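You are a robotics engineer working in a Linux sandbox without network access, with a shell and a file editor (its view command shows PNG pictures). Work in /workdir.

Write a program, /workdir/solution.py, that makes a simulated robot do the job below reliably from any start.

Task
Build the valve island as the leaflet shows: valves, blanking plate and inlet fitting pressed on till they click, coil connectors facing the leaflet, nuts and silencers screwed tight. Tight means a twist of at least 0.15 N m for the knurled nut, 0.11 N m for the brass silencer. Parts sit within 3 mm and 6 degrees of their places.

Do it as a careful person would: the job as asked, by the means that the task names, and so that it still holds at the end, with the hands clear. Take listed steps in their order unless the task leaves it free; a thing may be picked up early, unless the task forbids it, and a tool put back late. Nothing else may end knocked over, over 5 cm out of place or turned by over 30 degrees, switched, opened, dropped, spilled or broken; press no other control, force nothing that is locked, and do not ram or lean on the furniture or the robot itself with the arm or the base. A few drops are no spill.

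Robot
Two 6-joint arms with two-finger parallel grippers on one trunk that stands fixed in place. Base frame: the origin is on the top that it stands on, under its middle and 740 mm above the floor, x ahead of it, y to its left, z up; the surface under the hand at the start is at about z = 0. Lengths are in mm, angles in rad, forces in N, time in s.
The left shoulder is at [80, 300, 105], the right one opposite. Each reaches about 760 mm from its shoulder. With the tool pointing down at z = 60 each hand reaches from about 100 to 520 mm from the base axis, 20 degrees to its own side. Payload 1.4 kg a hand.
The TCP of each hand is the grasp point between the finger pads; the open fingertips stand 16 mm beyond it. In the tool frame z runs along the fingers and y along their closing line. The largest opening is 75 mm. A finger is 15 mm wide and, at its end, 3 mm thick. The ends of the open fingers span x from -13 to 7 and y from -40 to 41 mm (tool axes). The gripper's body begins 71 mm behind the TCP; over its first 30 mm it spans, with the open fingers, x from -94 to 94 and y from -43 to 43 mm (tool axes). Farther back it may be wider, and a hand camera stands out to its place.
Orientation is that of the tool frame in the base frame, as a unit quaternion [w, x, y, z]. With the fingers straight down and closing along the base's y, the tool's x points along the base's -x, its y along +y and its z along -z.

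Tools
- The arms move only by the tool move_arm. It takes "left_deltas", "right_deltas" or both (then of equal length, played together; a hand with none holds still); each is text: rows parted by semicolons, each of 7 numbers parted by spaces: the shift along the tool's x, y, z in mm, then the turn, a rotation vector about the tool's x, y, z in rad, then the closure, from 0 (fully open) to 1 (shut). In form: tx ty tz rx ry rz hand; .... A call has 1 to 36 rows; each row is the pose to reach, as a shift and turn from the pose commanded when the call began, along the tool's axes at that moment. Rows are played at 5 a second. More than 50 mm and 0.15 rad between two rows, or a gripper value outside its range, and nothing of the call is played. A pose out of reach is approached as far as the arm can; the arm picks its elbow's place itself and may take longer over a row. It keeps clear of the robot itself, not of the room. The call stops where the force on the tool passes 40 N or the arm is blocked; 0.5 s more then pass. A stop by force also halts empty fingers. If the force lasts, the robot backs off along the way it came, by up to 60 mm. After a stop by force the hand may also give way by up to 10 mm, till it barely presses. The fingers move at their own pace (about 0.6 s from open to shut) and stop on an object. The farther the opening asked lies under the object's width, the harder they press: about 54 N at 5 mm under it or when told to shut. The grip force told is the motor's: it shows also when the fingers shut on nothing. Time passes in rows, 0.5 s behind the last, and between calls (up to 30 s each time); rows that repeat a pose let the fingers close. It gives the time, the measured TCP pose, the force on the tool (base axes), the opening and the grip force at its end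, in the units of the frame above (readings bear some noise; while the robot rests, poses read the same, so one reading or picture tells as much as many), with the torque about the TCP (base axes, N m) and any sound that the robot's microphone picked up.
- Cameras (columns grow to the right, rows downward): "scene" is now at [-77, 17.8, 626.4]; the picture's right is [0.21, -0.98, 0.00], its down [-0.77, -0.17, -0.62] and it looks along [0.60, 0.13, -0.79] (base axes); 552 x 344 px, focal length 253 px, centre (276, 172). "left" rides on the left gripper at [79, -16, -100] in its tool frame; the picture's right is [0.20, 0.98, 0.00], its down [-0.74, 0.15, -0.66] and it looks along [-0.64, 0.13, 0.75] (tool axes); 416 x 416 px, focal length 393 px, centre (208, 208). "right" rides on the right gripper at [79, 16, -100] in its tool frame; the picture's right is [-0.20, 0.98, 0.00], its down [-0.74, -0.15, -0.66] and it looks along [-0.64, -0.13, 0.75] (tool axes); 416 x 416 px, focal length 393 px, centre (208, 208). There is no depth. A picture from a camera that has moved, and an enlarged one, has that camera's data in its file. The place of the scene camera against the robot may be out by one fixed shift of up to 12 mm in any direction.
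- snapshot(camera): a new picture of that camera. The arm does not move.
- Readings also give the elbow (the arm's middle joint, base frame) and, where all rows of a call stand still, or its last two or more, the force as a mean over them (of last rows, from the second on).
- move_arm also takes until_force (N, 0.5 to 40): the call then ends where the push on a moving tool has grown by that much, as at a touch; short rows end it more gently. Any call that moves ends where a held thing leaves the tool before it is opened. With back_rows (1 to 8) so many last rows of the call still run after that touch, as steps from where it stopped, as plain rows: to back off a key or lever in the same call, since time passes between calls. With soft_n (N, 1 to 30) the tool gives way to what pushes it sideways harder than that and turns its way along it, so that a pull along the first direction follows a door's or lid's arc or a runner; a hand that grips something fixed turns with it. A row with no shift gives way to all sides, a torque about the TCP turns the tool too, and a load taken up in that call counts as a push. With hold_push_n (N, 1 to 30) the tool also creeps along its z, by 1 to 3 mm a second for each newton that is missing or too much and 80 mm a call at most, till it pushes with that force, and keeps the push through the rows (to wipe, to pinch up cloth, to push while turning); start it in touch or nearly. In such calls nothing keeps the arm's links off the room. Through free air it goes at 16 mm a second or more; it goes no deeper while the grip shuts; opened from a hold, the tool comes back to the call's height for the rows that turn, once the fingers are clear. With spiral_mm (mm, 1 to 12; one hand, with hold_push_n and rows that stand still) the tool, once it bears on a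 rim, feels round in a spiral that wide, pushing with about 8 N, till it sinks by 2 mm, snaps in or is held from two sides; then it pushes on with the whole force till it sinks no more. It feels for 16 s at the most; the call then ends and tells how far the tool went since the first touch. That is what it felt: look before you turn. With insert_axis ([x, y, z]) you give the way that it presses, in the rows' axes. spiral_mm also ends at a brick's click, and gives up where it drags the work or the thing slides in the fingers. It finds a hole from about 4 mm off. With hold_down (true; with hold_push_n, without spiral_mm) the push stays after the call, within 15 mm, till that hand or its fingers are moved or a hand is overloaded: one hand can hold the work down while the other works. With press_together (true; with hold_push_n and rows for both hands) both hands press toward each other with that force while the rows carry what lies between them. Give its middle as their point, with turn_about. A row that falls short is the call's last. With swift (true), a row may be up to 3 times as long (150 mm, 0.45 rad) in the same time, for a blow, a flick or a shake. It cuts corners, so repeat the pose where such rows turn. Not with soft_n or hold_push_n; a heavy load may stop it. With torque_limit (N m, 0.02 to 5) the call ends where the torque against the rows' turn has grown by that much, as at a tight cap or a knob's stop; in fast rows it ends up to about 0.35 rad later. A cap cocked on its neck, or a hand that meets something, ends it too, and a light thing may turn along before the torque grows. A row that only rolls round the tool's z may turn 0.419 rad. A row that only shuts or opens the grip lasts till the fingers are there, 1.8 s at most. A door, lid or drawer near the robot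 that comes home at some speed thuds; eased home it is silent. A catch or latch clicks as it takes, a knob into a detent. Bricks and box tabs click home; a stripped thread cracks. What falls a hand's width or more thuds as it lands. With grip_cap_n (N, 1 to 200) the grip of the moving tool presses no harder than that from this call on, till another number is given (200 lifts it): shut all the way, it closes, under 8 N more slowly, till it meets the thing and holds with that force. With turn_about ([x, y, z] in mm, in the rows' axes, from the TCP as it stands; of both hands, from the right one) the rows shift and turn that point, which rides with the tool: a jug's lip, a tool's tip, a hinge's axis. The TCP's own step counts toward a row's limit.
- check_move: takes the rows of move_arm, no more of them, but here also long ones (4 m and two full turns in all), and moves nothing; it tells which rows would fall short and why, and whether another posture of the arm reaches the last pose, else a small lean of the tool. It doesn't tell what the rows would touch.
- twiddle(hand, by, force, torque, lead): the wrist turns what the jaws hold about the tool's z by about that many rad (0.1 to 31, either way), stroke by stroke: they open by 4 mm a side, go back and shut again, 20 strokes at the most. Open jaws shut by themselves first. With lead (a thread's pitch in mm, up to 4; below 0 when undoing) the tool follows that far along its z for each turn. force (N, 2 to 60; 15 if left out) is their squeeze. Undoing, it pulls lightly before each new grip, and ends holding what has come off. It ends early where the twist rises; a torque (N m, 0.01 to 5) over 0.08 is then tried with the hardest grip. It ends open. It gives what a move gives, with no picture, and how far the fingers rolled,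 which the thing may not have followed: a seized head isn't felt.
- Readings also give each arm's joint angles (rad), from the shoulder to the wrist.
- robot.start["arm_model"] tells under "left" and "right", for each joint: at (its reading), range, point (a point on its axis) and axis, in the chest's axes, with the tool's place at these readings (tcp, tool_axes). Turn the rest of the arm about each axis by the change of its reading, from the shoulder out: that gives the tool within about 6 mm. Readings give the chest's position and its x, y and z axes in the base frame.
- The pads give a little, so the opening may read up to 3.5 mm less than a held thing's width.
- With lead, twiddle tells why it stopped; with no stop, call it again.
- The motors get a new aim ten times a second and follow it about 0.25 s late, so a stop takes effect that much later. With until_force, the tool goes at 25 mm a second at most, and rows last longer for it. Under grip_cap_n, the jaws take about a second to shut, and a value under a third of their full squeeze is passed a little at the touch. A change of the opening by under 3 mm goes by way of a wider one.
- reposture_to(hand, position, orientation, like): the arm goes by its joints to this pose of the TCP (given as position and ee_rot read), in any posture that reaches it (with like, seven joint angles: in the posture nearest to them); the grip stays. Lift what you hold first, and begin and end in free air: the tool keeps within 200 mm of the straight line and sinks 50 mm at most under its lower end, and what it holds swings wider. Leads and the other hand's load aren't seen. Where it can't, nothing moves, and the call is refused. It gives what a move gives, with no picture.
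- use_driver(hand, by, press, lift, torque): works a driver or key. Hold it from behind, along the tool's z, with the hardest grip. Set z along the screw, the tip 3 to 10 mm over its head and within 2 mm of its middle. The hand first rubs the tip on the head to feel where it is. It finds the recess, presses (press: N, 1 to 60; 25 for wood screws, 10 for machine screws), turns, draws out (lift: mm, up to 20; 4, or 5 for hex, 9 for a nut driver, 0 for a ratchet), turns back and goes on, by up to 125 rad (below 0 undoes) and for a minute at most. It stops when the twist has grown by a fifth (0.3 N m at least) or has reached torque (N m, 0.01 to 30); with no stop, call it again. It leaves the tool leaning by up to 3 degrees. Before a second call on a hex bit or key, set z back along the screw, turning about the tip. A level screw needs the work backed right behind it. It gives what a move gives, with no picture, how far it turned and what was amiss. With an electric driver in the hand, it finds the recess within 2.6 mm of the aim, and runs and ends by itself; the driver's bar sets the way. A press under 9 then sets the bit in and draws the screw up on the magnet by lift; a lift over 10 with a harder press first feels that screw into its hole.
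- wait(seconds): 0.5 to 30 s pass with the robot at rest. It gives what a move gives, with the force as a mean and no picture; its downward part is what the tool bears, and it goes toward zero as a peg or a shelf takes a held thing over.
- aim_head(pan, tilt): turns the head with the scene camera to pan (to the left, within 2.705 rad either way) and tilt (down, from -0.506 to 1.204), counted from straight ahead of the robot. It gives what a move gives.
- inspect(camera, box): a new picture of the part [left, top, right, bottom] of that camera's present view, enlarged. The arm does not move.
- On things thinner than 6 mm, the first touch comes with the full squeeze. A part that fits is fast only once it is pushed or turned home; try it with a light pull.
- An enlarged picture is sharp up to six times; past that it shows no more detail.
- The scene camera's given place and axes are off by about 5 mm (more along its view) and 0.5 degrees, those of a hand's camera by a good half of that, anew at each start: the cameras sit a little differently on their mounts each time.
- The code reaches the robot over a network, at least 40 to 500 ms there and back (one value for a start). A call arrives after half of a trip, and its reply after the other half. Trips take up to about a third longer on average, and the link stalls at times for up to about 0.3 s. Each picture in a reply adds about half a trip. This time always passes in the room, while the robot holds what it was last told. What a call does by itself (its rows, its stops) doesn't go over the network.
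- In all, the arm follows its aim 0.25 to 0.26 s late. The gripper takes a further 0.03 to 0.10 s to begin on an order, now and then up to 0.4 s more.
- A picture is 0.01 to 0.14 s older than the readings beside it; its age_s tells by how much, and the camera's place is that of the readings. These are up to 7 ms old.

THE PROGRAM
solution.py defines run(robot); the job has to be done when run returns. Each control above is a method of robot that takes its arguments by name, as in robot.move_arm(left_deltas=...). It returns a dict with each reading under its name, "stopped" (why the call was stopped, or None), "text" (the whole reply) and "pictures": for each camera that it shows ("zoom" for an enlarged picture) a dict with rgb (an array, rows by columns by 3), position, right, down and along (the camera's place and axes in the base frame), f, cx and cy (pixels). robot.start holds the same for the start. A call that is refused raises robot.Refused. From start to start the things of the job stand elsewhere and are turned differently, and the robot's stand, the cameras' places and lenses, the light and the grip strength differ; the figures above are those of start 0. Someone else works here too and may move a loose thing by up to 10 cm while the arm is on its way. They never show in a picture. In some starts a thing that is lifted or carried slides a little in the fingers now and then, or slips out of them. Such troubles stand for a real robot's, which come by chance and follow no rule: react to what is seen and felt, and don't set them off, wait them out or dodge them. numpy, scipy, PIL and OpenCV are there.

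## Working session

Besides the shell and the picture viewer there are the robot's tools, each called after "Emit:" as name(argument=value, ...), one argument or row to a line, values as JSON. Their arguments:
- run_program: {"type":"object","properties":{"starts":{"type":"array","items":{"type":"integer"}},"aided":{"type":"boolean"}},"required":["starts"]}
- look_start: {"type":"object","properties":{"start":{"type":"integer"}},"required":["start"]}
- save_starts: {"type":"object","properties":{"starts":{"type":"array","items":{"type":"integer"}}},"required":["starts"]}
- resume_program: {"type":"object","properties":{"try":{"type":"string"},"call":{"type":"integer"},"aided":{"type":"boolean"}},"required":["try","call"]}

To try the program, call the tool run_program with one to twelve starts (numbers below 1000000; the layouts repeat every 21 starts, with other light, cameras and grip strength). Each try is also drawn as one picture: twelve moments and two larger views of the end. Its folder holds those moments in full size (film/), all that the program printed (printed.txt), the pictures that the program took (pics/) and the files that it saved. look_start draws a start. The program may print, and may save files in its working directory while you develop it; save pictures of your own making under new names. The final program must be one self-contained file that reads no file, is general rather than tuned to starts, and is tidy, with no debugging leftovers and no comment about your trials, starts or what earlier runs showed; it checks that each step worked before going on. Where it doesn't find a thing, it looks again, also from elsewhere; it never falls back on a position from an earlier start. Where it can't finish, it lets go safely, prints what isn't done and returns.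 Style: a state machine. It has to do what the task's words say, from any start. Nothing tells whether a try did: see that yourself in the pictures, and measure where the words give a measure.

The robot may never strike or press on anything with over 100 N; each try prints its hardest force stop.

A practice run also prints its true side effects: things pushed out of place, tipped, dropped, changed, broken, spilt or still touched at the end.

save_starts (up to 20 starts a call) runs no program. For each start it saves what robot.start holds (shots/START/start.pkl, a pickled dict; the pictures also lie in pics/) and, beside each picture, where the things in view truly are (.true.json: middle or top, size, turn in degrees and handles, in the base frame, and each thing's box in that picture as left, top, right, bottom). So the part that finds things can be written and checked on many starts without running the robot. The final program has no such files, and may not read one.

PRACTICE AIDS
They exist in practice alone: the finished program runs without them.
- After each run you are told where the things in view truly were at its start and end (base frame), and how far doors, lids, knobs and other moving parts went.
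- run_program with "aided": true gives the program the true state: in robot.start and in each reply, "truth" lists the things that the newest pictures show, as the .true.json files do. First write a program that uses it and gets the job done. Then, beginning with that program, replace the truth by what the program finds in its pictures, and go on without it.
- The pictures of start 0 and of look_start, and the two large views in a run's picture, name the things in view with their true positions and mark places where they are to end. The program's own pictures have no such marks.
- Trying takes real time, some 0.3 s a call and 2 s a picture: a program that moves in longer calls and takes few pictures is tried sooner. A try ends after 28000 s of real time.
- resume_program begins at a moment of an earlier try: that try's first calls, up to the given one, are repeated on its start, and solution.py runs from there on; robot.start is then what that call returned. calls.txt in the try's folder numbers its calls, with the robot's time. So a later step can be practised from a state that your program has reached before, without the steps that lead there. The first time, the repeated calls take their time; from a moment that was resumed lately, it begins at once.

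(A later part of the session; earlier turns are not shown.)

```bash
cd /workdir; cat src/j_skills.py src/h_world.py
```

```text
# ----------------------------------------------------------------------------------------------------------
# What an arm does with the help of its camera
# ----------------------------------------------------------------------------------------------------------

# A thing counts as seen where this share of its edges is found.
SEEN = 0.5

# The hand's rolls for looking at a thing from several sides.
SIDES = (0.0, 70 * DEG, -70 * DEG)

# The grip for screwing, in N, lets the pads slip before a thread can strip.
SCREW_GRIP = 30.0

# The wrist's own friction reads as up to so many N m, and from so many on a thread is stiff.
FREE_TWIST, STIFF = 0.06, 0.1


class Worker:
    """An arm at work. `local` is the manifold's pose as its camera last saw it from close by."""

    def __init__(self, arm, world):
        self.arm, self.world, self.local = arm, world, None

    # Getting about

    def arrives(self, path, pace=1.0):
        arm = self.arm
        return arm.follow(path, pace=pace) or apart(arm.tool, arm.true_pose(path[-1])) < 12

    def move(self, path):
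        if not self.arrives(path):
            raise Trouble(f"the {self.arm.side} arm fell short")

    def travel(self, goal):
        """Far out the arm sways, so it goes slowly there; and its friction may pass for a block, so it tries twice."""
        arm = self.arm
        reach = norm((arm.true_pose(np.array([arm.q, goal]))[:, :3, 3] - arm.foot)[:, :2]).max()
        for _ in range(2):
            route = plan_route(arm, goal, self.world.obstacles(arm))
            if self.arrives(np.repeat(route, 2, 0)[:-1], np.clip((780 - reach) / 300, 0.4, 1)):
                return
        raise Trouble(f"the {arm.side} arm fell short")

    def may_take(self, tool):
        """Whether the robot would let the arm come down to this pose of the tool and move a little about it."""
        arm = self.arm
        descent = arm.above(tool, (50, 25, 0))
        if min(arm.self_gap(q, self.world.arms) for q in descent) >= 45:
            return True
        around = arm.postures(np.array([shift(*4 * rz(a * DEG)[:, 0]) @ tool for a in range(0, 360, 90)]))[0]
        return arm.permits([*(np.r_[q[0], FOLDED[1:]] for q in (arm.q, descent[0])), *descent, *around], last=7)

    def rise(self, by):
        self.move(self.arm.above(self.arm.tool, np.linspace(0, by, int(by / 7) + 2)[1:]))

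    def approach(self, tool, over):
        """Travels to well over a pose of the tool, and comes down to so far over it."""
        high, *path = self.arm.above(tool, over + np.array([18, 12, 6, 0]))
        self.travel(high)
        self.move(path)

    def set_opening(self, opening):
        if abs(self.arm.width - opening) > 1:
            self.arm.grip([opening])

    def let_go(self, obstacles):
        """Eases the fingers open as far as there is room, and takes them up off the part."""
        arm = self.arm
        top = apply(arm.tool @ arm.load.T, arm.load.shape.corners)[:, 2].max()
        arm.load = None
        arm.grip([arm.width + 3.5, arm.width + 3.5, best_opening(arm, arm.tool, arm.width + 1, obstacles)[0]])
        self.rise(max(top + 14 - height(arm, arm.q), 20))

    # Looking

    def sight(self, span):
        """A picture, in which the island is sought within span mm; that tells more of the arm's errors."""
        arm, M = self.arm, self.world.M
        island, covers = self.world.island()
        picture, covers = arm.picture(), covers + arm.covers(2)
        centre, pivot, fits = picture.on_level(picture.middle - [0, 80], DECK), arm.tool[:3, 3], []
        for sway, lean in itertools.product((0, 4, -4), (0, 3.5, -3.5, 7, -7)):
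            R = rot(rz(arm.q[0]) @ [sway, lean, 0] * DEG)
            T = search(island, about(R, pivot) @ M, picture, centre, span, np.arange(-6, 7, 3) * DEG, covers)
            T = fit_edges(island, T, [picture], [30, 30, 30, 0.1, 0.1, 0.1], covers, 6, rounds=6).T
            fits.append(fit_edges(island, T, [picture], [30, 30, 30, 0.1, 0.1, 0.1], covers, 4, rounds=6))
            if fits[-1].support > 0.78 or arm.calibrated:
                break
        fit = max(fits, key=lambda f: f.support)
        tool, lever = M @ inv(fit.T) @ arm.tool, np.eye(6)
        lever[:3, 3:] = -np.cross(np.eye(3), tool[:3, 3] - M[:3, 3])
        trace("sight", fit.support, fit.count, d6(offset(tool, arm.tool)))
        show("sight", picture, [(island, fit.T)], covers)
        if fit.support > (0.6 if self.world.astray else 0.78) and fit.count > 100:
            arm.learn(tool, lever @ fit.spread @ lever.T)
            picture.camera = tool @ arm.mount
            if arm.table is None:
                arm.table = table_colour(picture, M)
        picture.covers = [(shape, picture.camera @ inv(arm.mount), margin) for shape, _, margin in arm.covers(2)[:2]]
        return picture

    def face(self, point, distance=220, roll=0.0, part=None, unlike=()):
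        """Goes to where the camera looks down on a point from between the fingers."""
        self.travel(plan_view(self.world, self.arm, point, distance, roll, part, unlike))
        if self.arm.width < 25:
            self.set_opening(40)

    def close_up(self, shape, T, margin):
        return self.arm.picture(apply(T, shape.corners), margin)

    def fit_part(self, kind, T, picture, span, sigma, covers):
        """Fits a part that is expected at T, give or take span mm; a hexagon is tried at several turns."""
        shape, fits = SHAPES[kind], []
        for turn in (0, 20, -20) if kind in ("silencer", "fitting") else (0,):
            guess = T @ pose(rz(turn * DEG))
            found = search(shape, guess, picture, apply(T, shape.centre), span, covers=covers, grain=0.6)
            guess[:3, 3] += apply(found, shape.centre) - apply(guess, shape.centre)
            fits.append(fit_edges(shape, guess, [picture], sigma, covers, reach=1.5 + span / 10, rounds=6))
        return max(fits, key=lambda f: f.support)

    def locate(self, part, span):
        """Measures a part that lies just under the fingers."""
        covers = self.arm.covers(1.5) + [(s, T, 1) for s, T, _ in self.world.obstacles(part, *self.world.arms)]
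        picture = self.close_up(part.shape, part.T, span + 3)
        fit = self.fit_part(part.kind, part.T, picture, span, [4, 4, 4, 0.012, 0.012, 0.12], covers)
        trace("locate", fit.support, d6(offset(fit.T, part.T)))
        show("locate", picture, [(part.shape, fit.T)], covers)
        if fit.support < SEEN:
            raise Trouble(f"the {part.kind} is not where it was")
        part.T = fit.T
        if part.kind in REVERSIBLE:
            this_way, other_way = (telltale(part.kind, fit.T @ twin, picture, covers) for twin in twins(part.kind))
            trace("way up", this_way, other_way)
            if other_way > 0.2 + 0.25 * this_way:
                part.flip()
                raise Trouble(f"the {part.kind} lies the other way up")

    def measure_load(self):
        """Measures how the part sits between the fingers; it may have slid, or turned about the pads or its stem."""
        arm, load, by_stem = self.arm, self.arm.load, self.arm.width < STEM_WIDTH + 3

        def fit_near(held, span):
            T, axes = arm.tool @ held, np.kron(np.eye(2), arm.tool[:3, :3])
            spread = axes @ np.diag(np.array([2, 1, 2, 0.012, 0.03, 0.015]) ** 2) @ axes.T
            spread[3:, 3:] += np.outer(T[:3, 2], T[:3, 2]) * 0.08 ** 2 * by_stem
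            return self.fit_part(load.kind, T, picture, span, np.linalg.inv(spread), arm.covers()[:2])

        picture = self.close_up(load.shape, arm.tool @ load.T, 7)
        fit = fit_near(load.T, 7)
        if fit.support < 0.6:
            trace("load astray", fit.support)
            picture = self.close_up(load.shape, arm.tool @ load.T, 20)
            turns = itertools.product(range(-30, 31, 10), (0, -20, 20) if by_stem else (0,))
            fits = [fit_near(about(ry(a * DEG), PAD) @ load.T @ about(rz(b * DEG), [0, STEM_Y, 0]), 14) for a, b in turns]
            fit = fit_near(inv(arm.tool) @ max(fits, key=lambda f: f.support).T, 5)
        trace("load", fit.support, d6(offset(inv(arm.tool) @ fit.T, load.T)), arm.width)
        show("load", picture, [(load.shape, fit.T)], arm.covers()[:2])
        if fit.support < SEEN:
            raise Trouble(f"the {load.kind} is not held as it should be")
        load.T = inv(arm.tool) @ fit.T

    def measure_island(self):
        """Gives the number of edge points that the measurement rests on."""
        (island, covers), arm, M = self.world.island(), self.arm, self.world.M
        picture, covers = arm.picture(), covers + arm.covers(1.5)
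        point = apply(arm.tool, TIP) - 30 * UP
        slid = apply(search(island, M, picture, point, 9, covers=covers, grain=1) @ inv(M), point) - point
        fit = max((fit_edges(island, T, [picture], [2.5, 2.5, 2.5, 0.005, 0.005, 0.008], covers, 5, M, rounds=7)
                   for T in (M, shift(*slid) @ M)), key=lambda f: f.support)
        trace("island", fit.support, fit.count, d6(offset(fit.T, self.world.M)))
        show("island", picture, [(island, fit.T)], covers)
        if fit.support < SEEN:
            raise Trouble("the island is not where it should be")
        self.local = fit.T
        return fit.count * (fit.support > 0.7)

    def measure_seated(self, slot):
        """The share of its edges that a part on the island shows, and how far it is off its place."""
        seat = self.local @ slot.seat
        covers = self.arm.covers(1.5) + [(MANIFOLD, self.local, -0.5)]
        covers += [(s.shape, shift(z=s.rests_at * (not s.fast)) @ self.local @ s.seat, -0.3)
                   for s in self.world.slots if s.filled and s is not slot]
        T = shift(z=slot.rests_at * (not slot.fast)) @ seat
        picture = self.close_up(slot.shape, T, 10)
        free = self.fit_part(slot.kind, T, picture, 8, [2, 2, 2, 0.02, 0.02, 0.1], covers)
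        fit = fit_edges(slot.shape, free.T, [picture], [0.15, 0.15, 9, 0.02, 0.02, 9], covers, reach=2, prior=T)
        trace("seated", fit.support, free.support, fit.count, d6(offset(fit.T, seat)))
        show("seated", picture, [(slot.shape, fit.T)], covers)
        return max(fit.support, free.support - 0.2) * min(1, fit.count / 50), offset(fit.T, seat)

    def miss_of(self, slot):
        """How far a part is off its place, as seen from here or else from other sides; None if it is not there."""
        top, findings = apply(self.world.M @ slot.seat, slot.shape.high * UP), [(0.45, None)]
        for roll in (None, *SIDES) if norm(apply(self.arm.tool, TIP) - top) < 60 else SIDES:
            if roll is not None:
                self.face(top, 170, roll)
                self.sight(15)
            with contextlib.suppress(Trouble):
                if self.measure_island() > 100 or roll is not None:
                    findings.append(self.measure_seated(slot))
            if findings[-1][0] > 0.6:
                break
        return max(findings, key=lambda finding: finding[0])[1]

    def from_all_sides(self, point, margin=None):
        """Pictures of a point from several sides, enlarged to a margin round it if one is given."""
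        pictures = []
        for roll in SIDES:
            self.face(point, 240, roll, unlike=[picture.eye for picture in pictures])
            whole = self.sight(15)
            pictures.append(self.arm.picture(point, margin) if margin else whole)
            pictures[-1].camera, pictures[-1].covers = whole.camera, whole.covers
        return pictures

    def look_round(self, point, kinds):
        """Looks round a place, first widely and then closely, for parts of these kinds, however they lie."""
        self.set_opening(FULL_OPENING)
        world, pictures, found = self.world, self.from_all_sides(point), []
        for kind in kinds:
            part = world.seek_stray(self.arm, pictures, kind, point, 130)
            if part and part.quality > STRAY_LIKELY:
                close_ups = self.from_all_sides(part.middle, part.shape.radius + 22)
                part = world.seek_stray(self.arm, close_ups, kind, part.middle, 25)
            if part and part.quality > STRAY_FOUND:
                world.take_in_stray(part)
                found.append(part)
        return found

    # Putting a part in

    def hand_for(self, T):
        """The tool's pose that brings the load to T; a round one is turned no more than it has to be."""
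        arm = self.arm
        return (spun_like(T, arm.tool @ arm.load.T) if arm.load.kind in ROUND else T) @ inv(arm.load.T)

    def height_over(self, slot):
        return (inv(self.local @ slot.seat) @ self.arm.tool @ self.arm.load.T)[2, 3]

    def enter(self, slot, aside):
        """Lines the load up just over its pins, hole or stem, shifted by aside, and dips it. True if it went in."""
        arm = self.arm
        for over in (6.0, 4.5, 4.5):
            self.measure_load()
            self.measure_island()
            foot, before = arm.load.T[:3, 3], arm.tool
            way = arm.jacobian(arm.q, foot)[:, 1]
            meeting = shift(*(aside + (slot.meets_at - 1) * UP)) @ self.local @ slot.seat
            goal = self.hand_for(nudge(meeting, way / way[2] * np.repeat([over, 7], 3)))
            ok = arm.settle(goal, foot)
            trace("settled", ok, d6(offset(arm.tool @ shift(*foot), goal @ shift(*foot))))
            if norm(offset(arm.tool, before) * [1, 1, 0.5, 100, 100, 100]) < 3:
                break
        deep = max(slot.meets_at - 3.5, slot.rests_at + 1.5)
        arm.dip(self.height_over(slot) - deep + 3.5, foot)
        trace("dipped", slot.meets_at - self.height_over(slot), d6(offset(arm.tool, self.hand_for(self.local @ slot.seat))))
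        if self.height_over(slot) > deep:
            arm.dip(4, foot)
            trace("dipped", slot.meets_at - self.height_over(slot))
        if slot.kind in VALVE_COLOURS and deep < self.height_over(slot) < slot.meets_at:
            self.bear_down(slot, foot)
            trace("forced", slot.meets_at - self.height_over(slot), slot.fast)
        return slot.fast or self.height_over(slot) < deep

    def bear_down(self, slot, point):
        """Pushes harder and harder till the slot's part clicks, and eases off."""
        for force in slot.pushes:
            self.world.heed_clicks(self.arm, slot)
            if not slot.fast:
                self.arm.push(force, point)
        self.arm.push(0, point)
        self.world.heed_clicks(self.arm, slot)

    def stroke(self, tools, sink, piece=30):
        """Shuts the fingers and turns them through these poses as they sink, so many at a time, till it gets stiff.

        Gives the twist that is left in the wrist.
        """
        arm = self.arm
        path = arm.solve(np.array([shift(z=-sink * s) @ T for s, T in zip(np.linspace(0, 1, len(tools)), tools)]), 0.0)
        arm.grip([0, 0], SCREW_GRIP)
        for postures in np.array_split(path, math.ceil(len(path) / piece)):
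            arm.follow(postures[::-2][::-1], pace=3)
            if arm.moment[2] > STIFF:
                break
        return arm.moment[2]

    def swing_back(self, tools, opening):
        """Opens the fingers and takes them back to the first of these poses from wherever a stroke has ended."""
        arm = self.arm
        reached = np.argmin([norm(rotvec(inv(T) @ arm.tool)) for T in tools])
        arm.follow([arm.q, arm.q, *arm.solve(tools[:max(reached, 1):3][::-1], 0.0)], opening, pace=3)


# ----------------------------------------------------------------------------------------------------------
# What is known of the workplace
# ----------------------------------------------------------------------------------------------------------

# How high over its place a part first meets the pins, the hole or the stem, and from how far aside these catch it.
MEETS_AT = {"silencer": 9.0, "fitting": 13.0, "coil": 38.0, "nut": 10.0}
CATCHES_FROM = {"coil": 1.8, "nut": 2.4}

# Tightening the nut drags a coil clockwise, so it is put on turned a little the other way.
COIL_LEAD = 1 * DEG

# The forces, in N, with which a part is pushed home, one after the other; a valve may be a tight fit.
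PUSHES = {"coil": (3,), "fitting": (3, 5, 7, 10, 14), "plate": (4, 7, 10, 15, 20),
          **dict.fromkeys(VALVE_COLOURS, (5, 9, 14, 19, 24, 29))}

# Of those that are screwed: the thread's length and pitch, how high up the fingertips take them, and N m for tight.
Thread = collections.namedtuple("Thread", "length pitch grip_height tight")
THREADS = {"silencer": Thread(5.0, 1.67, 20.0, 0.11), "nut": Thread(8.0, 1.25, 4.5, 0.15)}

CELL, BENCH_FRONT, BENCH_END = 10.0, -350.0, 680.0
CELLS_X, CELLS_Y = np.arange(-700, 701, CELL), np.arange(-400, 401, CELL)


class Slot:
    """A place on the island, in the manifold's frame, and the leaflet's step in which it is filled."""

    def __init__(self, step, kind, x, y, z, under=None):
        self.step, self.kind, self.shape, self.under = step, kind, SHAPES[kind], under
        self.seat = pose(rz(COIL_LEAD * (kind == "coil")), (x, y, z))
        self.meets_at, self.catch, self.thread = MEETS_AT.get(kind, 7.2), CATCHES_FROM.get(kind, 1.2), THREADS.get(kind)
        self.rests_at = self.thread.length if self.thread else 0.0
        self.clicks, self.pushes = not self.thread and kind != "coil", PUSHES.get(kind, ())
        self.filled = self.fast = self.done = self.snapped = False
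        self.standing, self.or_else, self.mendings = self.rests_at, [], 0

    def __str__(self):
        name = self.kind + " valve" * (self.kind in VALVE_COLOURS)
        return f"{name} on the {self.under}" if self.under else name


def island_slots(order):
    slots = [Slot(2, "silencer", x, 0, DECK - 9) for x in EXHAUSTS] + [Slot(3, "fitting", INLET, 0, DECK - 14)]
    for x, kind in zip(STATIONS, order):
        slots.append(Slot(3 if kind == "plate" else 4, kind, x, 0, DECK))
        if kind != "plate":
            slots.append(Slot(5, "coil", x, STEM_Y - COIL_HOLE_Y, DECK + 28, slots[-1]))
            slots.append(Slot(6, "nut", x, STEM_Y, DECK + 56, slots[-1]))
    return sorted(slots, key=lambda s: s.step)


class World:
    """Things are (shape, pose, how far in mm the pose may be off). Parts of the kinds `astray` may lie anywhere."""

    def __init__(self, arms):
        self.arms, self.M = arms, None
        self.fixtures, self.slots, self.loose = [], [], []
        self.not_found, self.failed_poses, self.barred_poses = [], [], {arm.side: [] for arm in arms}
        self.astray = set()

        # For each cell of the table: whether it was ever seen bare, and how likely a missing part is there.
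        self.bare = np.zeros((len(CELLS_Y), len(CELLS_X)), bool)
        self.likely = np.ones(self.bare.shape, np.float32)

    def fixed_things(self, but=()):
        things = self.fixtures + [(s.shape, self.M @ s.seat, 4) for s in self.slots if s.filled and s not in but]
        for arm in self.arms:
            if arm not in but:
                things += [(shape, T, 10) for shape, T in [(FOOT, shift(*arm.foot)), *arm.body(arm.q, arm.width)]]
        return things + [(POLE, self.arms[0].stand, 12)]

    def obstacles(self, *but):
        """All things but these arms, parts and slots."""
        return self.fixed_things(but) + [(p.shape, p.T, 3) for p in self.loose if p not in but] + [(BACK_BOARD, self.M, 8)]

    def in_the_way_of(self, arm, *but):
        """The obstacles that an arm will have once the other one is parked."""
        other = next(a for a in self.arms if a is not arm)
        parked = [(FOOT, shift(*other.foot)), *other.body(other.home, other.width)]
        return self.obstacles(*but, *self.arms) + [(shape, T, 10) for shape, T in parked]

    def island(self):
        """The manifold with the parts on it that can sit in one way only, and the other parts on it."""
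        exact = [s for s in self.slots if s.done and s.clicks and s.kind not in ROUND]
        solids = [solid.moved(s.seat) for s in exact for solid in s.shape.solids]
        marks = [(apply(s.seat, ring), colour) for s in exact for ring, colour in s.shape.marks]
        others = [(s.shape, self.M @ s.seat, 1.5) for s in self.slots if s.filled and s not in exact]
        return Shape(MANIFOLD.solids + solids, MANIFOLD.marks + marks), others

    def heed_clicks(self, arm, in_hand=None):
        """Takes in which catches have taken hold or let go, going by where the hand was."""
        while arm.clicks:
            point, sound = arm.clicks.pop(0)
            slots = [s for s in self.slots if s.clicks and (s.filled or s is in_hand)]
            slots.sort(key=lambda s: abs(apply(inv(self.M @ s.seat), point)[0]))
            if sound == "pop":
                self.suspect(slots)
            elif slots:
                slots[0].fast, slots[0].snapped, slots[0].or_else = True, True, []

    @staticmethod
    def suspect(slots):
        """One of these has let go. The first is pressed anew, and only if that stays silent the next."""
        slots = [s for s in slots if s.fast]
        if slots:
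            slots[0].fast, slots[0].done, slots[0].or_else = False, False, slots[1:]

    def left_over(self, kind):
        return COUNTS[kind] - sum(s.filled and s.kind == kind for s in self.slots)

    def missing(self):
        """The kinds of which fewer loose parts are known than there must be."""
        return [k for k in SHAPES if sum(p.kind == k and p.quality > CERTAIN for p in self.loose) < self.left_over(k)]

    def doubtful(self):
        """The uncertain finds that may be missing parts."""
        return [p for p in self.loose if p.quality <= CERTAIN and p.kind in self.missing()]

    def notice(self, viewer, picture, centre, span, in_doubt=None):
        """Takes in what a picture shows of the table within a square round the centre, and gives the parts there.

        in_doubt: a part that is to be forgotten unless it is found anew.
        """
        def in_view(part):
            inside = np.abs((part.middle - centre) @ self.M[:3, :2]).max() < span
            return inside and picture.shows(picture.project(apply(part.T, part.shape.rim))).mean() > 0.7

        known = self.fixed_things([viewer]) + [(OUTLETS, self.M, 2)] + (viewer.covers(2) if viewer in self.arms else [])
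        evidence = Evidence(picture, viewer.table, centre, known)
        pixels = plane_pixels(evidence.picture, self.M, CELLS_X, CELLS_Y)
        shown, covered = evidence.picture.shows(pixels), sample(np.float32(evidence.covered), pixels) > 0.3
        like_table = sample(evidence.table, pixels) > 0.7
        self.bare |= shown & like_table & ~covered
        self.likely[shown] *= np.where(like_table, 0.3 * covered, 3 - 2 * covered)[shown]
        self.loose = [p for p in self.loose if not (in_view(p) and evidence.denies(p.shape, p.T))]
        kinds, expected = filter(self.left_over, SHAPES), list(filter(in_view, self.loose))
        found = list(filter(in_view, find_parts(evidence, kinds, centre, 1.4 * span, expected)))
        for part, former in itertools.product(found, expected):
            if part.kind == former.kind in self.astray & set(REVERSIBLE) and part.overlaps(former):
                if part.T[:3, 2] @ former.T[:3, 2] < -0.7:
                    part.flip()
        self.loose = [p for p in self.loose if p is not in_doubt]
        for part in found:
            rivals = [p for p in self.loose if p.overlaps(part)]
            if all(part.merit > p.merit * (0.5 if p.kind == part.kind else 1) for p in rivals):
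                self.loose = [p for p in self.loose if p not in rivals] + [part]
                for same in (p for p in rivals if p.kind == part.kind and apart(p.T, part.T) < 8):
                    part.checked, part.spaced = same.checked, same.spaced
        for part in found:
            if part in self.doubtful() or part.kind in self.astray and part.quality < PLAIN:
                part.confirm(viewer.picture(apply(part.T, part.shape.corners), 12), known)
        return [p for p in found if p in self.loose]

    def grow_stale(self):
        """Things have moved: a missing part may be anywhere, and a new find counts for more than an old one."""
        self.likely[:] = 1
        for part in self.loose:
            part.score /= 4

    def forget_surplus(self):
        """Keeps as many of each kind as there must be; what a close look did not find before counts less."""
        ranked = sorted(self.loose, key=lambda p: -p.quality / (1 + sum(map(p.overlaps, self.not_found))))
        self.loose = [p for kind in SHAPES for p in [p for p in ranked if p.kind == kind][:self.left_over(kind)]]

    def seek_stray(self, viewer, pictures, kind, centre, span):
        """What looks most like such a part, on or against other things, in pictures from several sides; or None."""
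        fixed = self.fixtures + [(OUTLETS, self.M, 2)] + [(FOOT, shift(*arm.foot), 2) for arm in self.arms]
        fixed += [(s.shape, self.M @ s.seat, 2) for s in self.slots if s.filled]
        fixed += [(p.shape, p.T, 2) for p in self.loose if p.quality > (PLAIN if p.kind == kind else CERTAIN)]
        part = find_stray([Novelty(p, viewer.table, centre, fixed + p.covers) for p in pictures], kind, centre, fixed, span)
        trace("stray", kind, span, part and (part.quality, part.middle, math.acos(part.T[2, 2]) / DEG))
        show("stray", pictures, [(part.shape, part.T)] if part else [], (kind, centre, fixed, viewer.table, span))
        return part

    def take_in_stray(self, part):
        """A silencer or a nut may have fallen right onto its thread; any other part counts as loose."""
        self.loose = [p for p in self.loose if p.kind != part.kind or p.quality > PLAIN or norm(p.middle - part.middle) > 150]
        for slot in self.slots:
            x, y, z = (inv(self.M @ slot.seat) @ part.T)[:3, 3]
            if slot.kind == part.kind and slot.thread and upright(part.T) and math.hypot(x, y) < 4 and z < slot.meets_at:
                slot.filled = True
                return
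        part.checked = part.spaced = part.stray = True
        self.loose.append(part)

    def cells(self):
        return apply(self.M, np.dstack(np.meshgrid(CELLS_X, CELLS_Y, 0)))

    def cleared_under(self, grid, things):
        for shape, T, *_ in things:
            fill(grid, (apply(inv(self.M) @ T, shape.corners)[:, :2] - [CELLS_X[0], CELLS_Y[0]]) / CELL, 0)
        return grid

    def hiding_place(self, near):
        """Where a missing part most likely lies, rather near a point than far from it."""
        aloft, points = bool(self.astray & set(self.missing())), self.cells()
        taken = [(p.shape, p.T) for p in self.loose] + [t for t in self.fixtures if t[0] is EASEL or not aloft]
        likely = self.cleared_under(cv2.erode(self.likely.clip(0, 3), np.ones((2, 2))), taken)
        likely *= np.min([norm(points - arm.foot) for arm in self.arms], 0) < 790
        likely *= (CELLS_Y[:, None] > BENCH_FRONT) & (np.abs(CELLS_X) < BENCH_END) & (norm(points) > 60)
        worth = cv2.GaussianBlur(likely, (0, 0), 4) ** 0.5 / (1 + (norm(points - near) / 300) ** 2)
        place = points.reshape(-1, 3)[worth.argmax()]
        return place + aloft * self.ground(place) * UP

    def ground(self, place):
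        """About how high a thing comes to lie that falls there."""
        return DECK * (MANIFOLD.distance(apply(inv(self.M), [place * [1, 1, 0]]))[0] < 30)

    def looked_at(self, place):
        around = norm((self.cells() - place)[..., :2]) < 85
        self.likely[around] = 0.01 * self.likely[around].clip(0, 1)

    def cluttered(self, place):
        """Whether there is anything near a place that a part could lie on or lean against."""
        things = self.fixtures + [(p.shape, p.T) for p in self.loose] + [(FOOT, shift(*arm.foot)) for arm in self.arms]
        return any(shape.distance(apply(inv(T), [place]))[0] < 90 for shape, T, *_ in things)

    def free_spots(self, part):
        """A few places on the bare table where this part could be set down, within easy reach of one arm or both."""
        free = self.cleared_under(cv2.morphologyEx(np.uint8(self.bare), cv2.MORPH_CLOSE, disc(2)),
                                  self.obstacles(part, *self.arms) + [(FOOT, shift(*arm.foot)) for arm in self.arms])
        room = CELL * cv2.distanceTransform(np.pad(free, 1), cv2.DIST_L2, 5)[1:-1, 1:-1].ravel()
        points = self.cells().reshape(-1, 3)
        near, far = (norm(points - arm.foot) for arm in self.arms)
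        worth = 3 * np.minimum(room, part.shape.radius + 45) - 0.1 * norm(points - part.middle)
        worth[(room < part.shape.radius + 12) | (norm(points - POLE.centre * [1, 1, 0]) < 230)] = -np.inf
        spots = []
        for strain in (np.abs(near - 300), np.maximum(near, far), np.abs(near - 420), np.abs(near - 340)):
            best = np.argmax(worth - 0.6 * strain)
            if np.isfinite(worth[best]):
                spots.append(points[best])
                worth[norm(points - points[best]) < 60] = -np.inf
        return spots
```

```bash
cd /workdir; cat src/i_plan.py
```

```text
# ----------------------------------------------------------------------------------------------------------
# Planning: ways for an arm, and the grips that bring a part to its place
# ----------------------------------------------------------------------------------------------------------

SELF_MARGIN, TRAVEL_MARGIN = 10.0, 22.0
FOLDED = np.array([0.0, -14.0, 110.0, 82.0, 0.0, 0.0]) * DEG

# Where the pads may take a part: the axis that they close along, the point between them, the width, and a penalty.
VALVE_HOLDS = [(0, (0, -4, 16), 26, 0), (0, (0, -20, 22), 26, 1.5), (0, (0, 20, 19), 26, 2), (0, (0, -27, 28), 26, 5),
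               (0, (0, 27, 24), 26, 5), (1, (0, 0, 17), 70, 8), (2, (0, -16, 17), 34, 1)]
STEM_WIDTH, STEM_PENALTY = 8.7, 6
HOLDS = {
    "plate": [(0, (0, 0, 12.5), 26, 0), (0, (0, -20, 12.5), 26, 2), (0, (0, 20, 12.5), 26, 2), (0, (0, 0, 8), 26, 1),
              (0, (0, 0, 4), 26, 1), (1, (0, 0, 12.5), 70, 8), (1, (0, 0, 4), 70, 8), (2, (0, 0, 8), 16, 1)],
    "coil": [(0, (0, -6, 14), 24, 0), (0, (0, -6, 21), 24, 1), (0, (0, -16, 24), 24, 4), (0, (0, 6, 23), 24, 4),
             (1, (0, 0, 14), 44, 3), (2, (0, -8, 14), 28, 1)],
    "nut": [(0, (0, 0, 12), 22, 0), (0, (0, 0, 8), 22, 1), (0, (0, 0, 5), 22, 2), (2, (0, 0, 8), 16, 4),
            (2, (6, 0, 8), 16, 5)],
    "silencer": [(0, (0, 0, 27), 16, 0), (0, (0, 0, 35), 16, 1.5), (0, (0, 3, 27), 16, 2), (0, (0, -3, 27), 16, 2),
                 (2, (0, 0, 21.5), 43, 5), (2, (4.5, 0, 21.5), 43, 7)],
    "fitting": [(0, (0, 0, 28), 17.5, 0), (0, (0, 0, 34), 17.5, 1.5), (0, (0, 3, 29), 17.5, 2),
                (0, (0, -3, 29), 17.5, 2), (2, (0, 0, 20), 40, 5), (2, (4.5, 0, 20), 40, 7)],
    **{colour: VALVE_HOLDS for colour in VALVE_COLOURS},
}


def bearing(arm, point):
    return math.atan2(*(point - arm.foot)[1::-1])


def clearance(arm, q, obstacles, opening=None, most=TRAVEL_MARGIN):
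    """How far the arm and its load keep off the obstacles and off the arm itself; bulky links count 3 mm less."""
    body = arm.body(q, arm.width if opening is None else opening)
    front = body[:1] + ([(arm.load.shape, body[0][1] @ arm.load.T)] if arm.load and opening is None else [])
    own = gap(front + body[1:3], [(FOOT, shift(*arm.foot)), body[5]], SELF_MARGIN)
    if own < SELF_MARGIN:
        return own - SELF_MARGIN
    return min(gap(front, obstacles, most), gap(body[1:], obstacles, most + 3) - 3, lowest(body[1:]) - 3)


def height(arm, q):
    """Of the lowest point of the hand and its load."""
    hand = arm.body(q, arm.width)[:3]
    return lowest(hand + ([(arm.load.shape, hand[0][1] @ arm.load.T)] if arm.load else []))


def ways_up(arm, q):
    """Postures over q at several levels, reached by the shoulder alone or straight up."""
    found, turned = [], q
    for level in (85, 135, 190):
        while height(arm, turned) < level and turned[1] > -45 * DEG:
            turned = turned - np.eye(6)[1] * DEG
        straight = arm.above(arm.true_pose(q), [max(level - height(arm, q), 0)])[0]
        found += [up for up in (turned, straight, (straight + [q[0], *FOLDED[1:5], q[5]]) / 2)
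                  if height(arm, up) > level - 25 and arm.rooms(up).min() > -2 * DEG]
    return list(dict.fromkeys(map(tuple, found)))


def plan_route(arm, goal, obstacles):
    """Joint postures that take the arm to the goal: up, across, if need be folded, and down."""
    @functools.lru_cache(maxsize=None)
    def clear(a, b, enough):
        between = np.linspace(a, b, int(np.abs(np.subtract(b, a)) @ [600, 600, 400, 250, 180, 130] / 35) + 2)
        return all(min(clearance(arm, q, obstacles), height(arm, q)) >= enough for q in between[1:])

    start, goal = tuple(arm.q), tuple(goal)
    crossings = sorted(itertools.product(*(enumerate(ways_up(arm, np.array(q))) for q in (start, goal))),
                       key=lambda pair: pair[0][0] + pair[1][0])
    routes = [[goal]] * int(norm(offset(arm.true_pose(np.array(goal)), arm.tool)[:2]) < 60)
    routes += [[up, over, goal] for (_, up), (_, over) in crossings]
    routes += [[up, *((q[0], *FOLDED[1:5], roll) for q in (start, goal)), over, goal]
               for (_, up), (_, over) in crossings for roll in (0, -90 * DEG, 90 * DEG)]
    leaving, arriving = (min(clearance(arm, q, obstacles), height(arm, q)) for q in np.array([start, goal]))

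    def passable(route, slack):
        needs = [TRAVEL_MARGIN - 4 * slack] * len(route)
        needs[0] = min(needs[0], leaving - 2 - slack)
        needs[-1] = min(needs[-1], arriving - 2 - slack)
        return all(map(clear, [start] + route, route, needs))

    usable = (np.array(route) for slack in (0, 2, 4) for route in routes if passable(route, slack))
    route = next(filter(arm.permits, itertools.islice(usable, 30)), None)
    if route is None:
        raise Trouble(f"no clear way for the {arm.side} arm")
    return route


def plan_view(world, arm, target, distance=220, roll=0.0, part=None, unlike=()):
    """A posture from which the hand's camera looks down on the target past the fingers, as steeply as it can.

    unlike: the places of the camera in earlier views, from which this one is to differ.
    """
    sight = unit(arm.mount[:3, 2] - 0.2 * arm.mount[:3, 1])
    poses, costs = [], []
    for tilt, sway, twist, stretch in itertools.product(range(-20, 66, 5), (0, -20, 20),
                                                        (0, -40, 40, -75, 75, -110, 110), (1, 1.25, 1.6, 2)):
        R = pointing_down(bearing(arm, target), tilt * DEG) @ rx(sway * DEG) @ rz(roll + twist * DEG)
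        poses.append(pose(R, target - R @ (arm.mount[:3, 3] + distance * stretch * sight)))
        costs.append(math.acos(-R[2] @ sight) / DEG + 40 * stretch + 0.6 * abs(sway) + 0.5 * abs(twist) - 2 * min(tilt, 0)
                     + 200 * sum(max(0.45 - norm(R @ sight - unit(target - eye)), 0) for eye in unlike))
    postures, room = arm.postures(np.array(poses))
    options, obstacles = [], world.obstacles(arm, part)
    for i in np.argsort(costs):
        q, eye = postures[i], apply(poses[i], arm.mount[:3, 3])
        if options and costs[i] > min(options)[0]:
            break
        if room[i] > 3 * DEG and height(arm, q) > 85 and clearance(arm, q, obstacles, most=25) >= 25:
            hidden = any(shape.hides(apply(inv(T), [target]), apply(inv(T), eye), -1)[0] for shape, T, _ in obstacles)
            options.append((costs[i] + 70 * hidden + 10 * (45 - arm.self_gap(q, world.arms)), i))
    if not options:
        raise Trouble(f"no view for the {arm.side} hand")
    return postures[min(options)[1]]


@functools.lru_cache(maxsize=None)
def grips(kind):
    """All ways to hold a part: the tool's poses in the part's frame, the widths and the penalties."""
    found = []
    for axis, point, width, penalty in HOLDS[kind]:
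        for side in (1,) if kind in ROUND and axis == 0 else (1, -1):
            y, z = side * np.eye(3)[axis], np.eye(3)[axis - 1]
            for turn in np.arange(36) * 10 * DEG:
                tool = pose(np.c_[np.cross(y, z), y, z] @ ry(turn), point) @ shift(*-PAD)
                found.append((tool, width, penalty))
    if kind in VALVE_COLOURS:
        for yaw, tilt in itertools.product(range(0, 360, 15), (-20, 0, 15, 30, 40, 50, 56, 62, 66)):
            tool = pose(pointing_down(yaw * DEG, tilt * DEG), (0, STEM_Y, 48 + abs(tilt) / 8)) @ shift(*-PAD)
            found.append((tool, STEM_WIDTH, STEM_PENALTY))
    return tuple(np.array(column) for column in zip(*found))


def off_the_table(tools):
    """Which of these poses of the tool keep the hand's camera, heel and fingertips above the table."""
    points, least = np.array([[90, 0, -115, 1], [-99, 0, -58, 1], [7, 0, 16, 1], [-4, 0, 16, 1]]), [19, 5, -1.5, -1.5]
    return (tools[..., 2, :] @ points.T > least).all(-1)


def best_opening(arm, tool, width, obstacles):
    """The opening for fingers that come down round a part of this width, and the play that they then have."""
    q, high = arm.above(tool, (0, 40))
    options = []
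    for spare in (9, 6, 4, 2.5):
        opening = min(width + 2 * spare, FULL_OPENING)
        play = min((opening - width) / 2, clearance(arm, q, obstacles, opening, 9))
        if options and play <= options[-1][1] and opening < options[-1][0]:
            break
        options.append((opening, play))
    opening, play = options[-1]
    return opening, min(play, clearance(arm, high, obstacles, opening, 9))


def collide(tools, opening, obstacles):
    """A quick test: which of these poses of the tool, all near one another, put the hand into an obstacle."""
    fingers = finger_shape(opening)
    points = np.vstack([fingers.corners, fingers.rim[fingers.rim[:, 2] > -45][::2], GRIPPER.solids[0].corners, (90, 0, -115)])
    points = (points @ tools[:, :3, :3].transpose(0, 2, 1) + tools[:, None, :3, 3]).reshape(-1, 3)
    inside = np.zeros(len(points), bool)
    for shape, T, _ in obstacles:
        if shape.distance(apply(inv(T), tools[:1, :3, 3]))[0] < 150:
            local = apply(inv(T), points)
            near = ((local > shape.low - 1) & (local < shape.high + 1)).all(1)
            inside[near] |= shape.distance(local[near]) < 1
    return inside.reshape(len(tools), -1).any(1)


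class Move:
    """An arm takes a part that lies at `source` with the tool at `grip` in the part's frame, and brings it to `target`."""

    def __init__(self, arm, grip, width, play, source, target, final):
        self.arm, self.grip, self.width, self.play = arm, grip, width, play
        self.source, self.target, self.final, self.troubles = source, target, final, 0


def plan_move(world, part, slot, aside=False, coming=()):
    """The first move of the cheapest series that brings a part to its slot, or None.

    Between two moves the part is set down, to be taken anew from another side or by the other arm.
    aside: the first move has to end on a free spot of the table.
    coming: things that are not there yet, but are to count as obstacles.
    """
    tools, widths, penalties = grips(part.kind)
    stops = [part.T, world.M @ shift(z=slot.rests_at) @ slot.seat]
    for spot, rest in itertools.product(world.free_spots(part), rest_poses(part.kind)[:1 if upright(part.T) else None]):
        yaws = [0] if part.kind in ROUND and abs(rest[2, 2]) > 0.9 else np.arange(12) * 30 * DEG
        stops += [pose(rz(yaw), spot) @ rest for yaw in yaws]
    spins = np.array([pose(rz(a)) for a in np.arange(24 if part.kind in ROUND else 1) * 15 * DEG])
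    hands = (np.array(stops)[:, None] @ spins)[:, :, None] @ tools

    # A stable part may be let go askew, where the hand would otherwise meet the table.
    askew = np.zeros(hands.shape[:3])
    for _ in range(0 if upright(part.T) or part.kind in ("silencer", "fitting") else 2):
        low = ~off_the_table(hands) & (np.arange(len(stops)) > 1)[:, None, None]
        askew += low
        for side in (-1, 1):
            chosen = low & (side * hands[..., 2, 0] > 0.4)
            hands[chosen] = shift(z=2) @ hands[chosen] @ about(ry(-side * 10 * DEG), PAD)

    slant = np.abs(hands[..., 2, 1])
    usable = (slant < (0.7 if part.stray else 0.14)) & (hands[..., 2, 2] < -0.38) & off_the_table(hands)
    usable[0] &= hands[0, ..., 2, :] @ [*TIP, 1] > (slant[0] - 0.14) * (widths / 2 + 12) - 1.5
    usable[1:] &= slant[1:] < 0.14
    usable[1] &= not slot.thread or widths < 30
    for stop, width in itertools.product((0, 1), set(widths)):
        chosen = usable[stop] & (widths == width)
        if chosen.any():
            usable[stop, chosen] = ~collide(hands[stop, chosen], width + 5, [*world.obstacles(part, *world.arms), *coming])
    rise = np.zeros(hands.shape)
    rise[1, ..., 2, 3] = slot.meets_at - slot.rests_at + 8
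    costs = np.full((len(world.arms), *usable.shape), np.inf)
    for arm, cost in zip(world.arms, costs):
        room = np.minimum(arm.postures(hands[usable])[1], arm.postures((hands + rise)[usable])[1]) / DEG
        room -= 2 * (np.nonzero(usable)[0] == 1)
        cost[usable] = np.where(room > 2.5, np.clip(9 - room, 0, None) ** 2 / 6, np.inf)
        if slot.thread:
            first_stroke = np.cumprod([np.isfinite(np.roll(cost[1], k, 0)) for k in range(12)], 0).sum(0)
            cost[1] += 20 / (1 + first_stroke)
        cost[1] += 25 * np.clip(-0.55 - hands[1, ..., 2, 0], 0, None)
        cost += 4 * hands[..., 2, 0] ** 2 + 30 * slant ** 2 + penalties + 2 * askew + 4 * (arm is not world.arms[0])
        cost += np.clip(4 - (hands[..., 2, :] @ [*TIP, 1]), 0, None)
        for T in world.failed_poses:
            cost += 6 * (apart(hands, T) < 15)
        for T in world.barred_poses[arm.side]:
            cost[apart(hands, T) < 15] = np.inf

    # Nearness to other things is dear to reckon, so it is added only for the grips of the series that looks best.
    # The longer that goes on, the more of it is put up with.
    plays = {}
    for attempt in range(1200):
        series = cheapest_series(np.where(askew > 0, np.inf, costs), costs, aside)
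        if series is None:
            return None
        if plays.keys() >= set(series):
            (a, _, _, g), (_, stop, _, _) = series[:2]
            source, target = (hands[index[1:]] @ inv(tools[g]) for index in series[:2])
            return Move(world.arms[a], tools[g], widths[g], plays[series[0]], source, target, stop == 1)
        for index in set(series) - plays.keys():
            arm, hand, g = world.arms[index[0]], hands[index[1:]], index[3]
            obstacles = [*world.in_the_way_of(arm, part), *coming]
            play = plays[index] = best_opening(arm, hand, widths[g], obstacles)[1]
            fits = gap([(GRIPPER, tools[g]), (CAMERAS[arm.side], tools[g])], [(part.shape, pose())], 4) >= 4
            costs[index] += max(0.0, 7 - play) ** 2 / 3 if play > 1.2 and fits else np.inf
            own = arm.self_gap(arm.postures(hand)[0], world.arms)
            costs[index] += max(0.0, 35 - own) ** 2 / 30 if own > 0 else np.inf
        costs[tuple(zip(*plays))] -= 0.1 * (attempt > 150)
    return None


def cheapest_series(taking, leaving, aside):
    """Indices (arm, stop, spin, grip), by turns of taking and leaving the part, from stop 0 to stop 1; or None."""
    take, leave = taking.min(2), leaving.min(2)
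    to_go = [np.where(np.arange(take.shape[1]) == 1, 0, np.inf)]
    for _ in range(3):
        holding = (leave + to_go[-1][:, None]).min(1, keepdims=True)
        to_go.append(np.minimum(to_go[-1], 8 + (take + holding).min((0, 2))))
    to_go[-1][:1 + aside] = np.inf
    series, stop = [], 0
    while stop != 1:
        onward = leave + to_go.pop()[:, None]
        total = take[:, stop] + onward.min(1)
        if not np.isfinite(total.min()):
            return None
        a, g = np.unravel_index(total.argmin(), total.shape)
        series.append((a, stop, taking[a, stop, :, g].argmin(), g))
        stop = onward[a, :, g].argmin()
        series.append((a, stop, leaving[a, stop, :, g].argmin(), g))
    return series


def lowest_point(things, R):
    """The point that meets a level surface first, of things that the tool carries at the orientation R."""
    corners = np.vstack([apply(T, shape.corners) for shape, T in things])
    heights = corners @ R[2]
    return corners[heights < heights.min() + 0.8].mean(0)


def plan_press(world, arm, slot, seat):
    """How to bear down on a part at its seat: the tool's pose, the point of it that touches, and the opening.

    The fingers keep off a valve's override button: they straddle it, or touch in front of it. They reach round a coil.
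    """
    all_round = range(0, 360, 30)
    touches = [(slot.shape.high * UP, 8, all_round)]
    if slot.kind in VALVE_COLOURS:
        touches = [((0, -4, 34), 14, (90, -90)), ((0, -21, 34), 0, all_round)]
    if slot.kind == "coil":
        touches = [((0, COIL_HOLE_Y, 12), 33, (90, -90)), ((0, COIL_HOLE_Y, 20), 31, (90, -90))]
    obstacles, options = world.obstacles(arm, slot) + [(slot.shape, shift(z=-9) @ seat)], []
    for rank, (point, opening, yaws) in enumerate(touches):
        for tilt, yaw in itertools.product(range(-20, 41, 10), yaws):
            R = pointing_down(yaw_of(seat) + yaw * DEG, tilt * DEG)
            contact = lowest_point([(finger_shape(opening), pose())], R)
            tool = pose(R, apply(seat, point) - R @ contact)
            postures, room = arm.postures(np.array([shift(z=10) @ tool, tool]))
            if room.min() > 2.5 * DEG and (play := clearance(arm, postures[1], obstacles, opening, 7)) > 2:
                cost = 40 * rank + abs(tilt) / 2 - 3 * play - min(room.min() / DEG, 10) + abs(postures[1, 5])
                options.append((cost + 3 * max(25 - arm.self_gap(postures[1], world.arms), 0), tool, contact, opening))
    if not options:
        raise Trouble("no room to press")
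    return min(options, key=lambda option: option[0])[1:]


def useful_shifts(arm, part, obstacles):
    """Clear shifts over the table that take a part into the open and within easy reach of the arm, the best first."""
    found = []
    for heading in bearing(arm, part.middle) + np.arange(24) * 15 * DEG:
        steps = np.r_[0, 24:201:8][:, None] * rz(heading)[:, 0]
        gaps = np.array([gap([(part.shape, shift(*step) @ part.T)], obstacles) for step in steps])
        strain = np.clip(np.abs(norm(part.middle + steps - arm.foot) - 350) - 170, 0, None)
        costs = 0.5 * strain - gaps + 0.1 * norm(steps)
        costs[np.minimum.accumulate(gaps) < min(gaps[0] - 1, 12)] = np.inf
        if costs.argmin():
            found.append((costs.min(), steps[costs.argmin()]))
    return [step for _, step in sorted(found, key=lambda f: f[0])]


def resting_lift(things, tool, part):
    """How far the tool has to be raised till the things that it carries are clear of a part."""
    lift = 0.0
    for shape, T in things:
        points, down = apply(inv(tool @ T) @ part.T, part.shape.rim), -(tool @ T)[2, :3]
        for planes in (solid.planes for solid in shape.solids):
            pace = planes[:, :3] @ down + 1e-9
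            crossings = (planes[:, 3:] + 1 - planes[:, :3] @ points.T) / pace[:, None]
            enter, leave = crossings[pace < 0].max(0), crossings[pace > 0].min(0)
            lift = leave[leave > enter].max(initial=lift)
    return lift


# The tool starts at a pose and moves by a step. Where it can't get down behind the part, it rides on its far edge.
Push = collections.namedtuple("Push", "tool contact step riding")
PUSH_ANGLES = np.array(list(itertools.product((*range(-56, 0, 8), *range(0, 77, 4)), (0, -15, 15),
                                              (0, -45, 45, -70, 70, -90, 90, -105, 105))))


def plan_push(arm, part, obstacles, opening=0, load=(), margin=2 * DEG):
    """How the closed fingers, or the (shape, pose) that they hold, can push or rake a part to a better place; or None."""
    pusher = [(finger_shape(opening), pose()), *load]
    tilt, sway, roll = PUSH_ANGLES.T * DEG
    turns = pointing_down(bearing(arm, part.middle) + sway, tilt) @ rz(roll)
    contacts = np.array([lowest_point(pusher, R) for R in turns])
    hands = pose(turns, -np.einsum("nij,nj->ni", turns, contacts))
    awkward = np.abs(PUSH_ANGLES) @ [1, 0.2, 0.05]

    def clear(tool, step):
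        tools = np.array([shift(*step * share) @ tool for share in np.linspace(0, 1, 6)] + [shift(z=15) @ tool])
        postures, room = arm.postures(tools)
        return (room.min() > margin and all(clearance(arm, q, obstacles, opening, 3) >= 3 for q in postures)
                and all(gap([(shape, T @ held) for shape, held in load], obstacles, 5) >= 5 for T in tools)
                and all(arm.self_gap(q, [arm]) > 5 for q in (*postures, *arm.above(tool, [50]))))

    for step in useful_shifts(arm, part, obstacles)[:7]:
        way, options = unit(step), []
        line = part.middle * [1, 1, 0] + (lowest([(part.shape, part.T)]) + 5) * UP - np.arange(60)[:, None] * way
        rear = line[np.flatnonzero(part.shape.distance(apply(inv(part.T), line + 5 * UP)) < 0.5).max(initial=0)]
        for beyond in (16, 10):
            tools = shift(*(rear - beyond * way)) @ hands
            hopeful = (contacts[:, 2] > 10) & (arm.postures(shift(z=20) @ tools)[1] > margin)
            for i in sorted(np.flatnonzero(hopeful), key=awkward.__getitem__):
                lift = resting_lift(pusher, tools[i], part)
                edge = resting_lift(pusher, shift(*way * (beyond + 2)) @ tools[i], part)
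                tool = shift(z=lift) @ tools[i]
                if 0.3 * beyond + lift <= edge < 34 and clear(tool, step):
                    options.append((awkward[i] - beyond, Push(tool, contacts[i], step, lift > 0)))
                    break
        if options:
            return min(options, key=lambda option: option[0])[1]
    return None


def plan_rake(world, arm, part):
    """A long part that the arm can take by one end to rake in a part beyond its reach, and that move; or None."""
    options = []
    for rake in world.loose:
        if rake is not part and rake.kind in ("plate", "coil", *VALVE_COLOURS):
            tools, widths, _ = grips(rake.kind)
            hands = rake.T @ tools
            usable = (np.abs(hands[:, 2, 1]) < 0.14) & (hands[:, 2, 2] < -0.45) & off_the_table(hands) & (widths < 30)
            for g in np.flatnonzero(usable & (arm.postures(hands)[1] > 4 * DEG)):
                if all(apart(hands[g], T) > 15 for T in world.failed_poses + world.barred_poses[arm.side]):
                    options.append((apply(inv(tools[g]), rake.shape.corners)[:, 2].max(), rake, tools[g], widths[g]))
    tries = 0
    for _, rake, grip, width in sorted(options, key=lambda option: -option[0]):
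        play = best_opening(arm, rake.T @ grip, width, world.in_the_way_of(arm, rake))[1]
        if play > 3 and arm.self_gap(arm.postures(rake.T @ grip)[0], world.arms) > 25 and tries < 5:
            tries += 1
            if plan_push(arm, part, world.in_the_way_of(arm, part), width, [(rake.shape, inv(grip))]):
                return rake, Move(arm, grip, width, play, rake.T, rake.T, False)
    return None


def plan_strokes(arm, centre, drop, opening, obstacles):
    """The longest clockwise run of tool poses whose fingers reach down round a point, and can sink with it by drop."""
    runs = []
    for tilt in (0, 8, 15, 22, 30):
        hand = pose(pointing_down(0, tilt * DEG)) @ shift(*-PAD)
        hand = shift(z=-lowest([(finger_shape(opening), hand)])) @ hand
        tools = np.array([pose(rz(bearing(arm, centre) + a * DEG), centre) for a in np.arange(105, -106, -7.5)]) @ hand
        postures, room = arm.postures(shift(z=-drop) @ tools)
        room = np.minimum(room, arm.postures(tools)[1])
        usable = [r > 2 * DEG and clearance(arm, q, obstacles, opening, 3) >= 2 for q, r in zip(postures, room)]
        for good, run in itertools.groupby(range(len(tools)), usable.__getitem__):
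            run = tools[list(run)]
            runs.append((good * len(run) - 0.15 * tilt, run))
    worth, run = max(runs, key=lambda r: r[0])
    if worth <= 0:
        raise Trouble("no room to turn")
    return run
```

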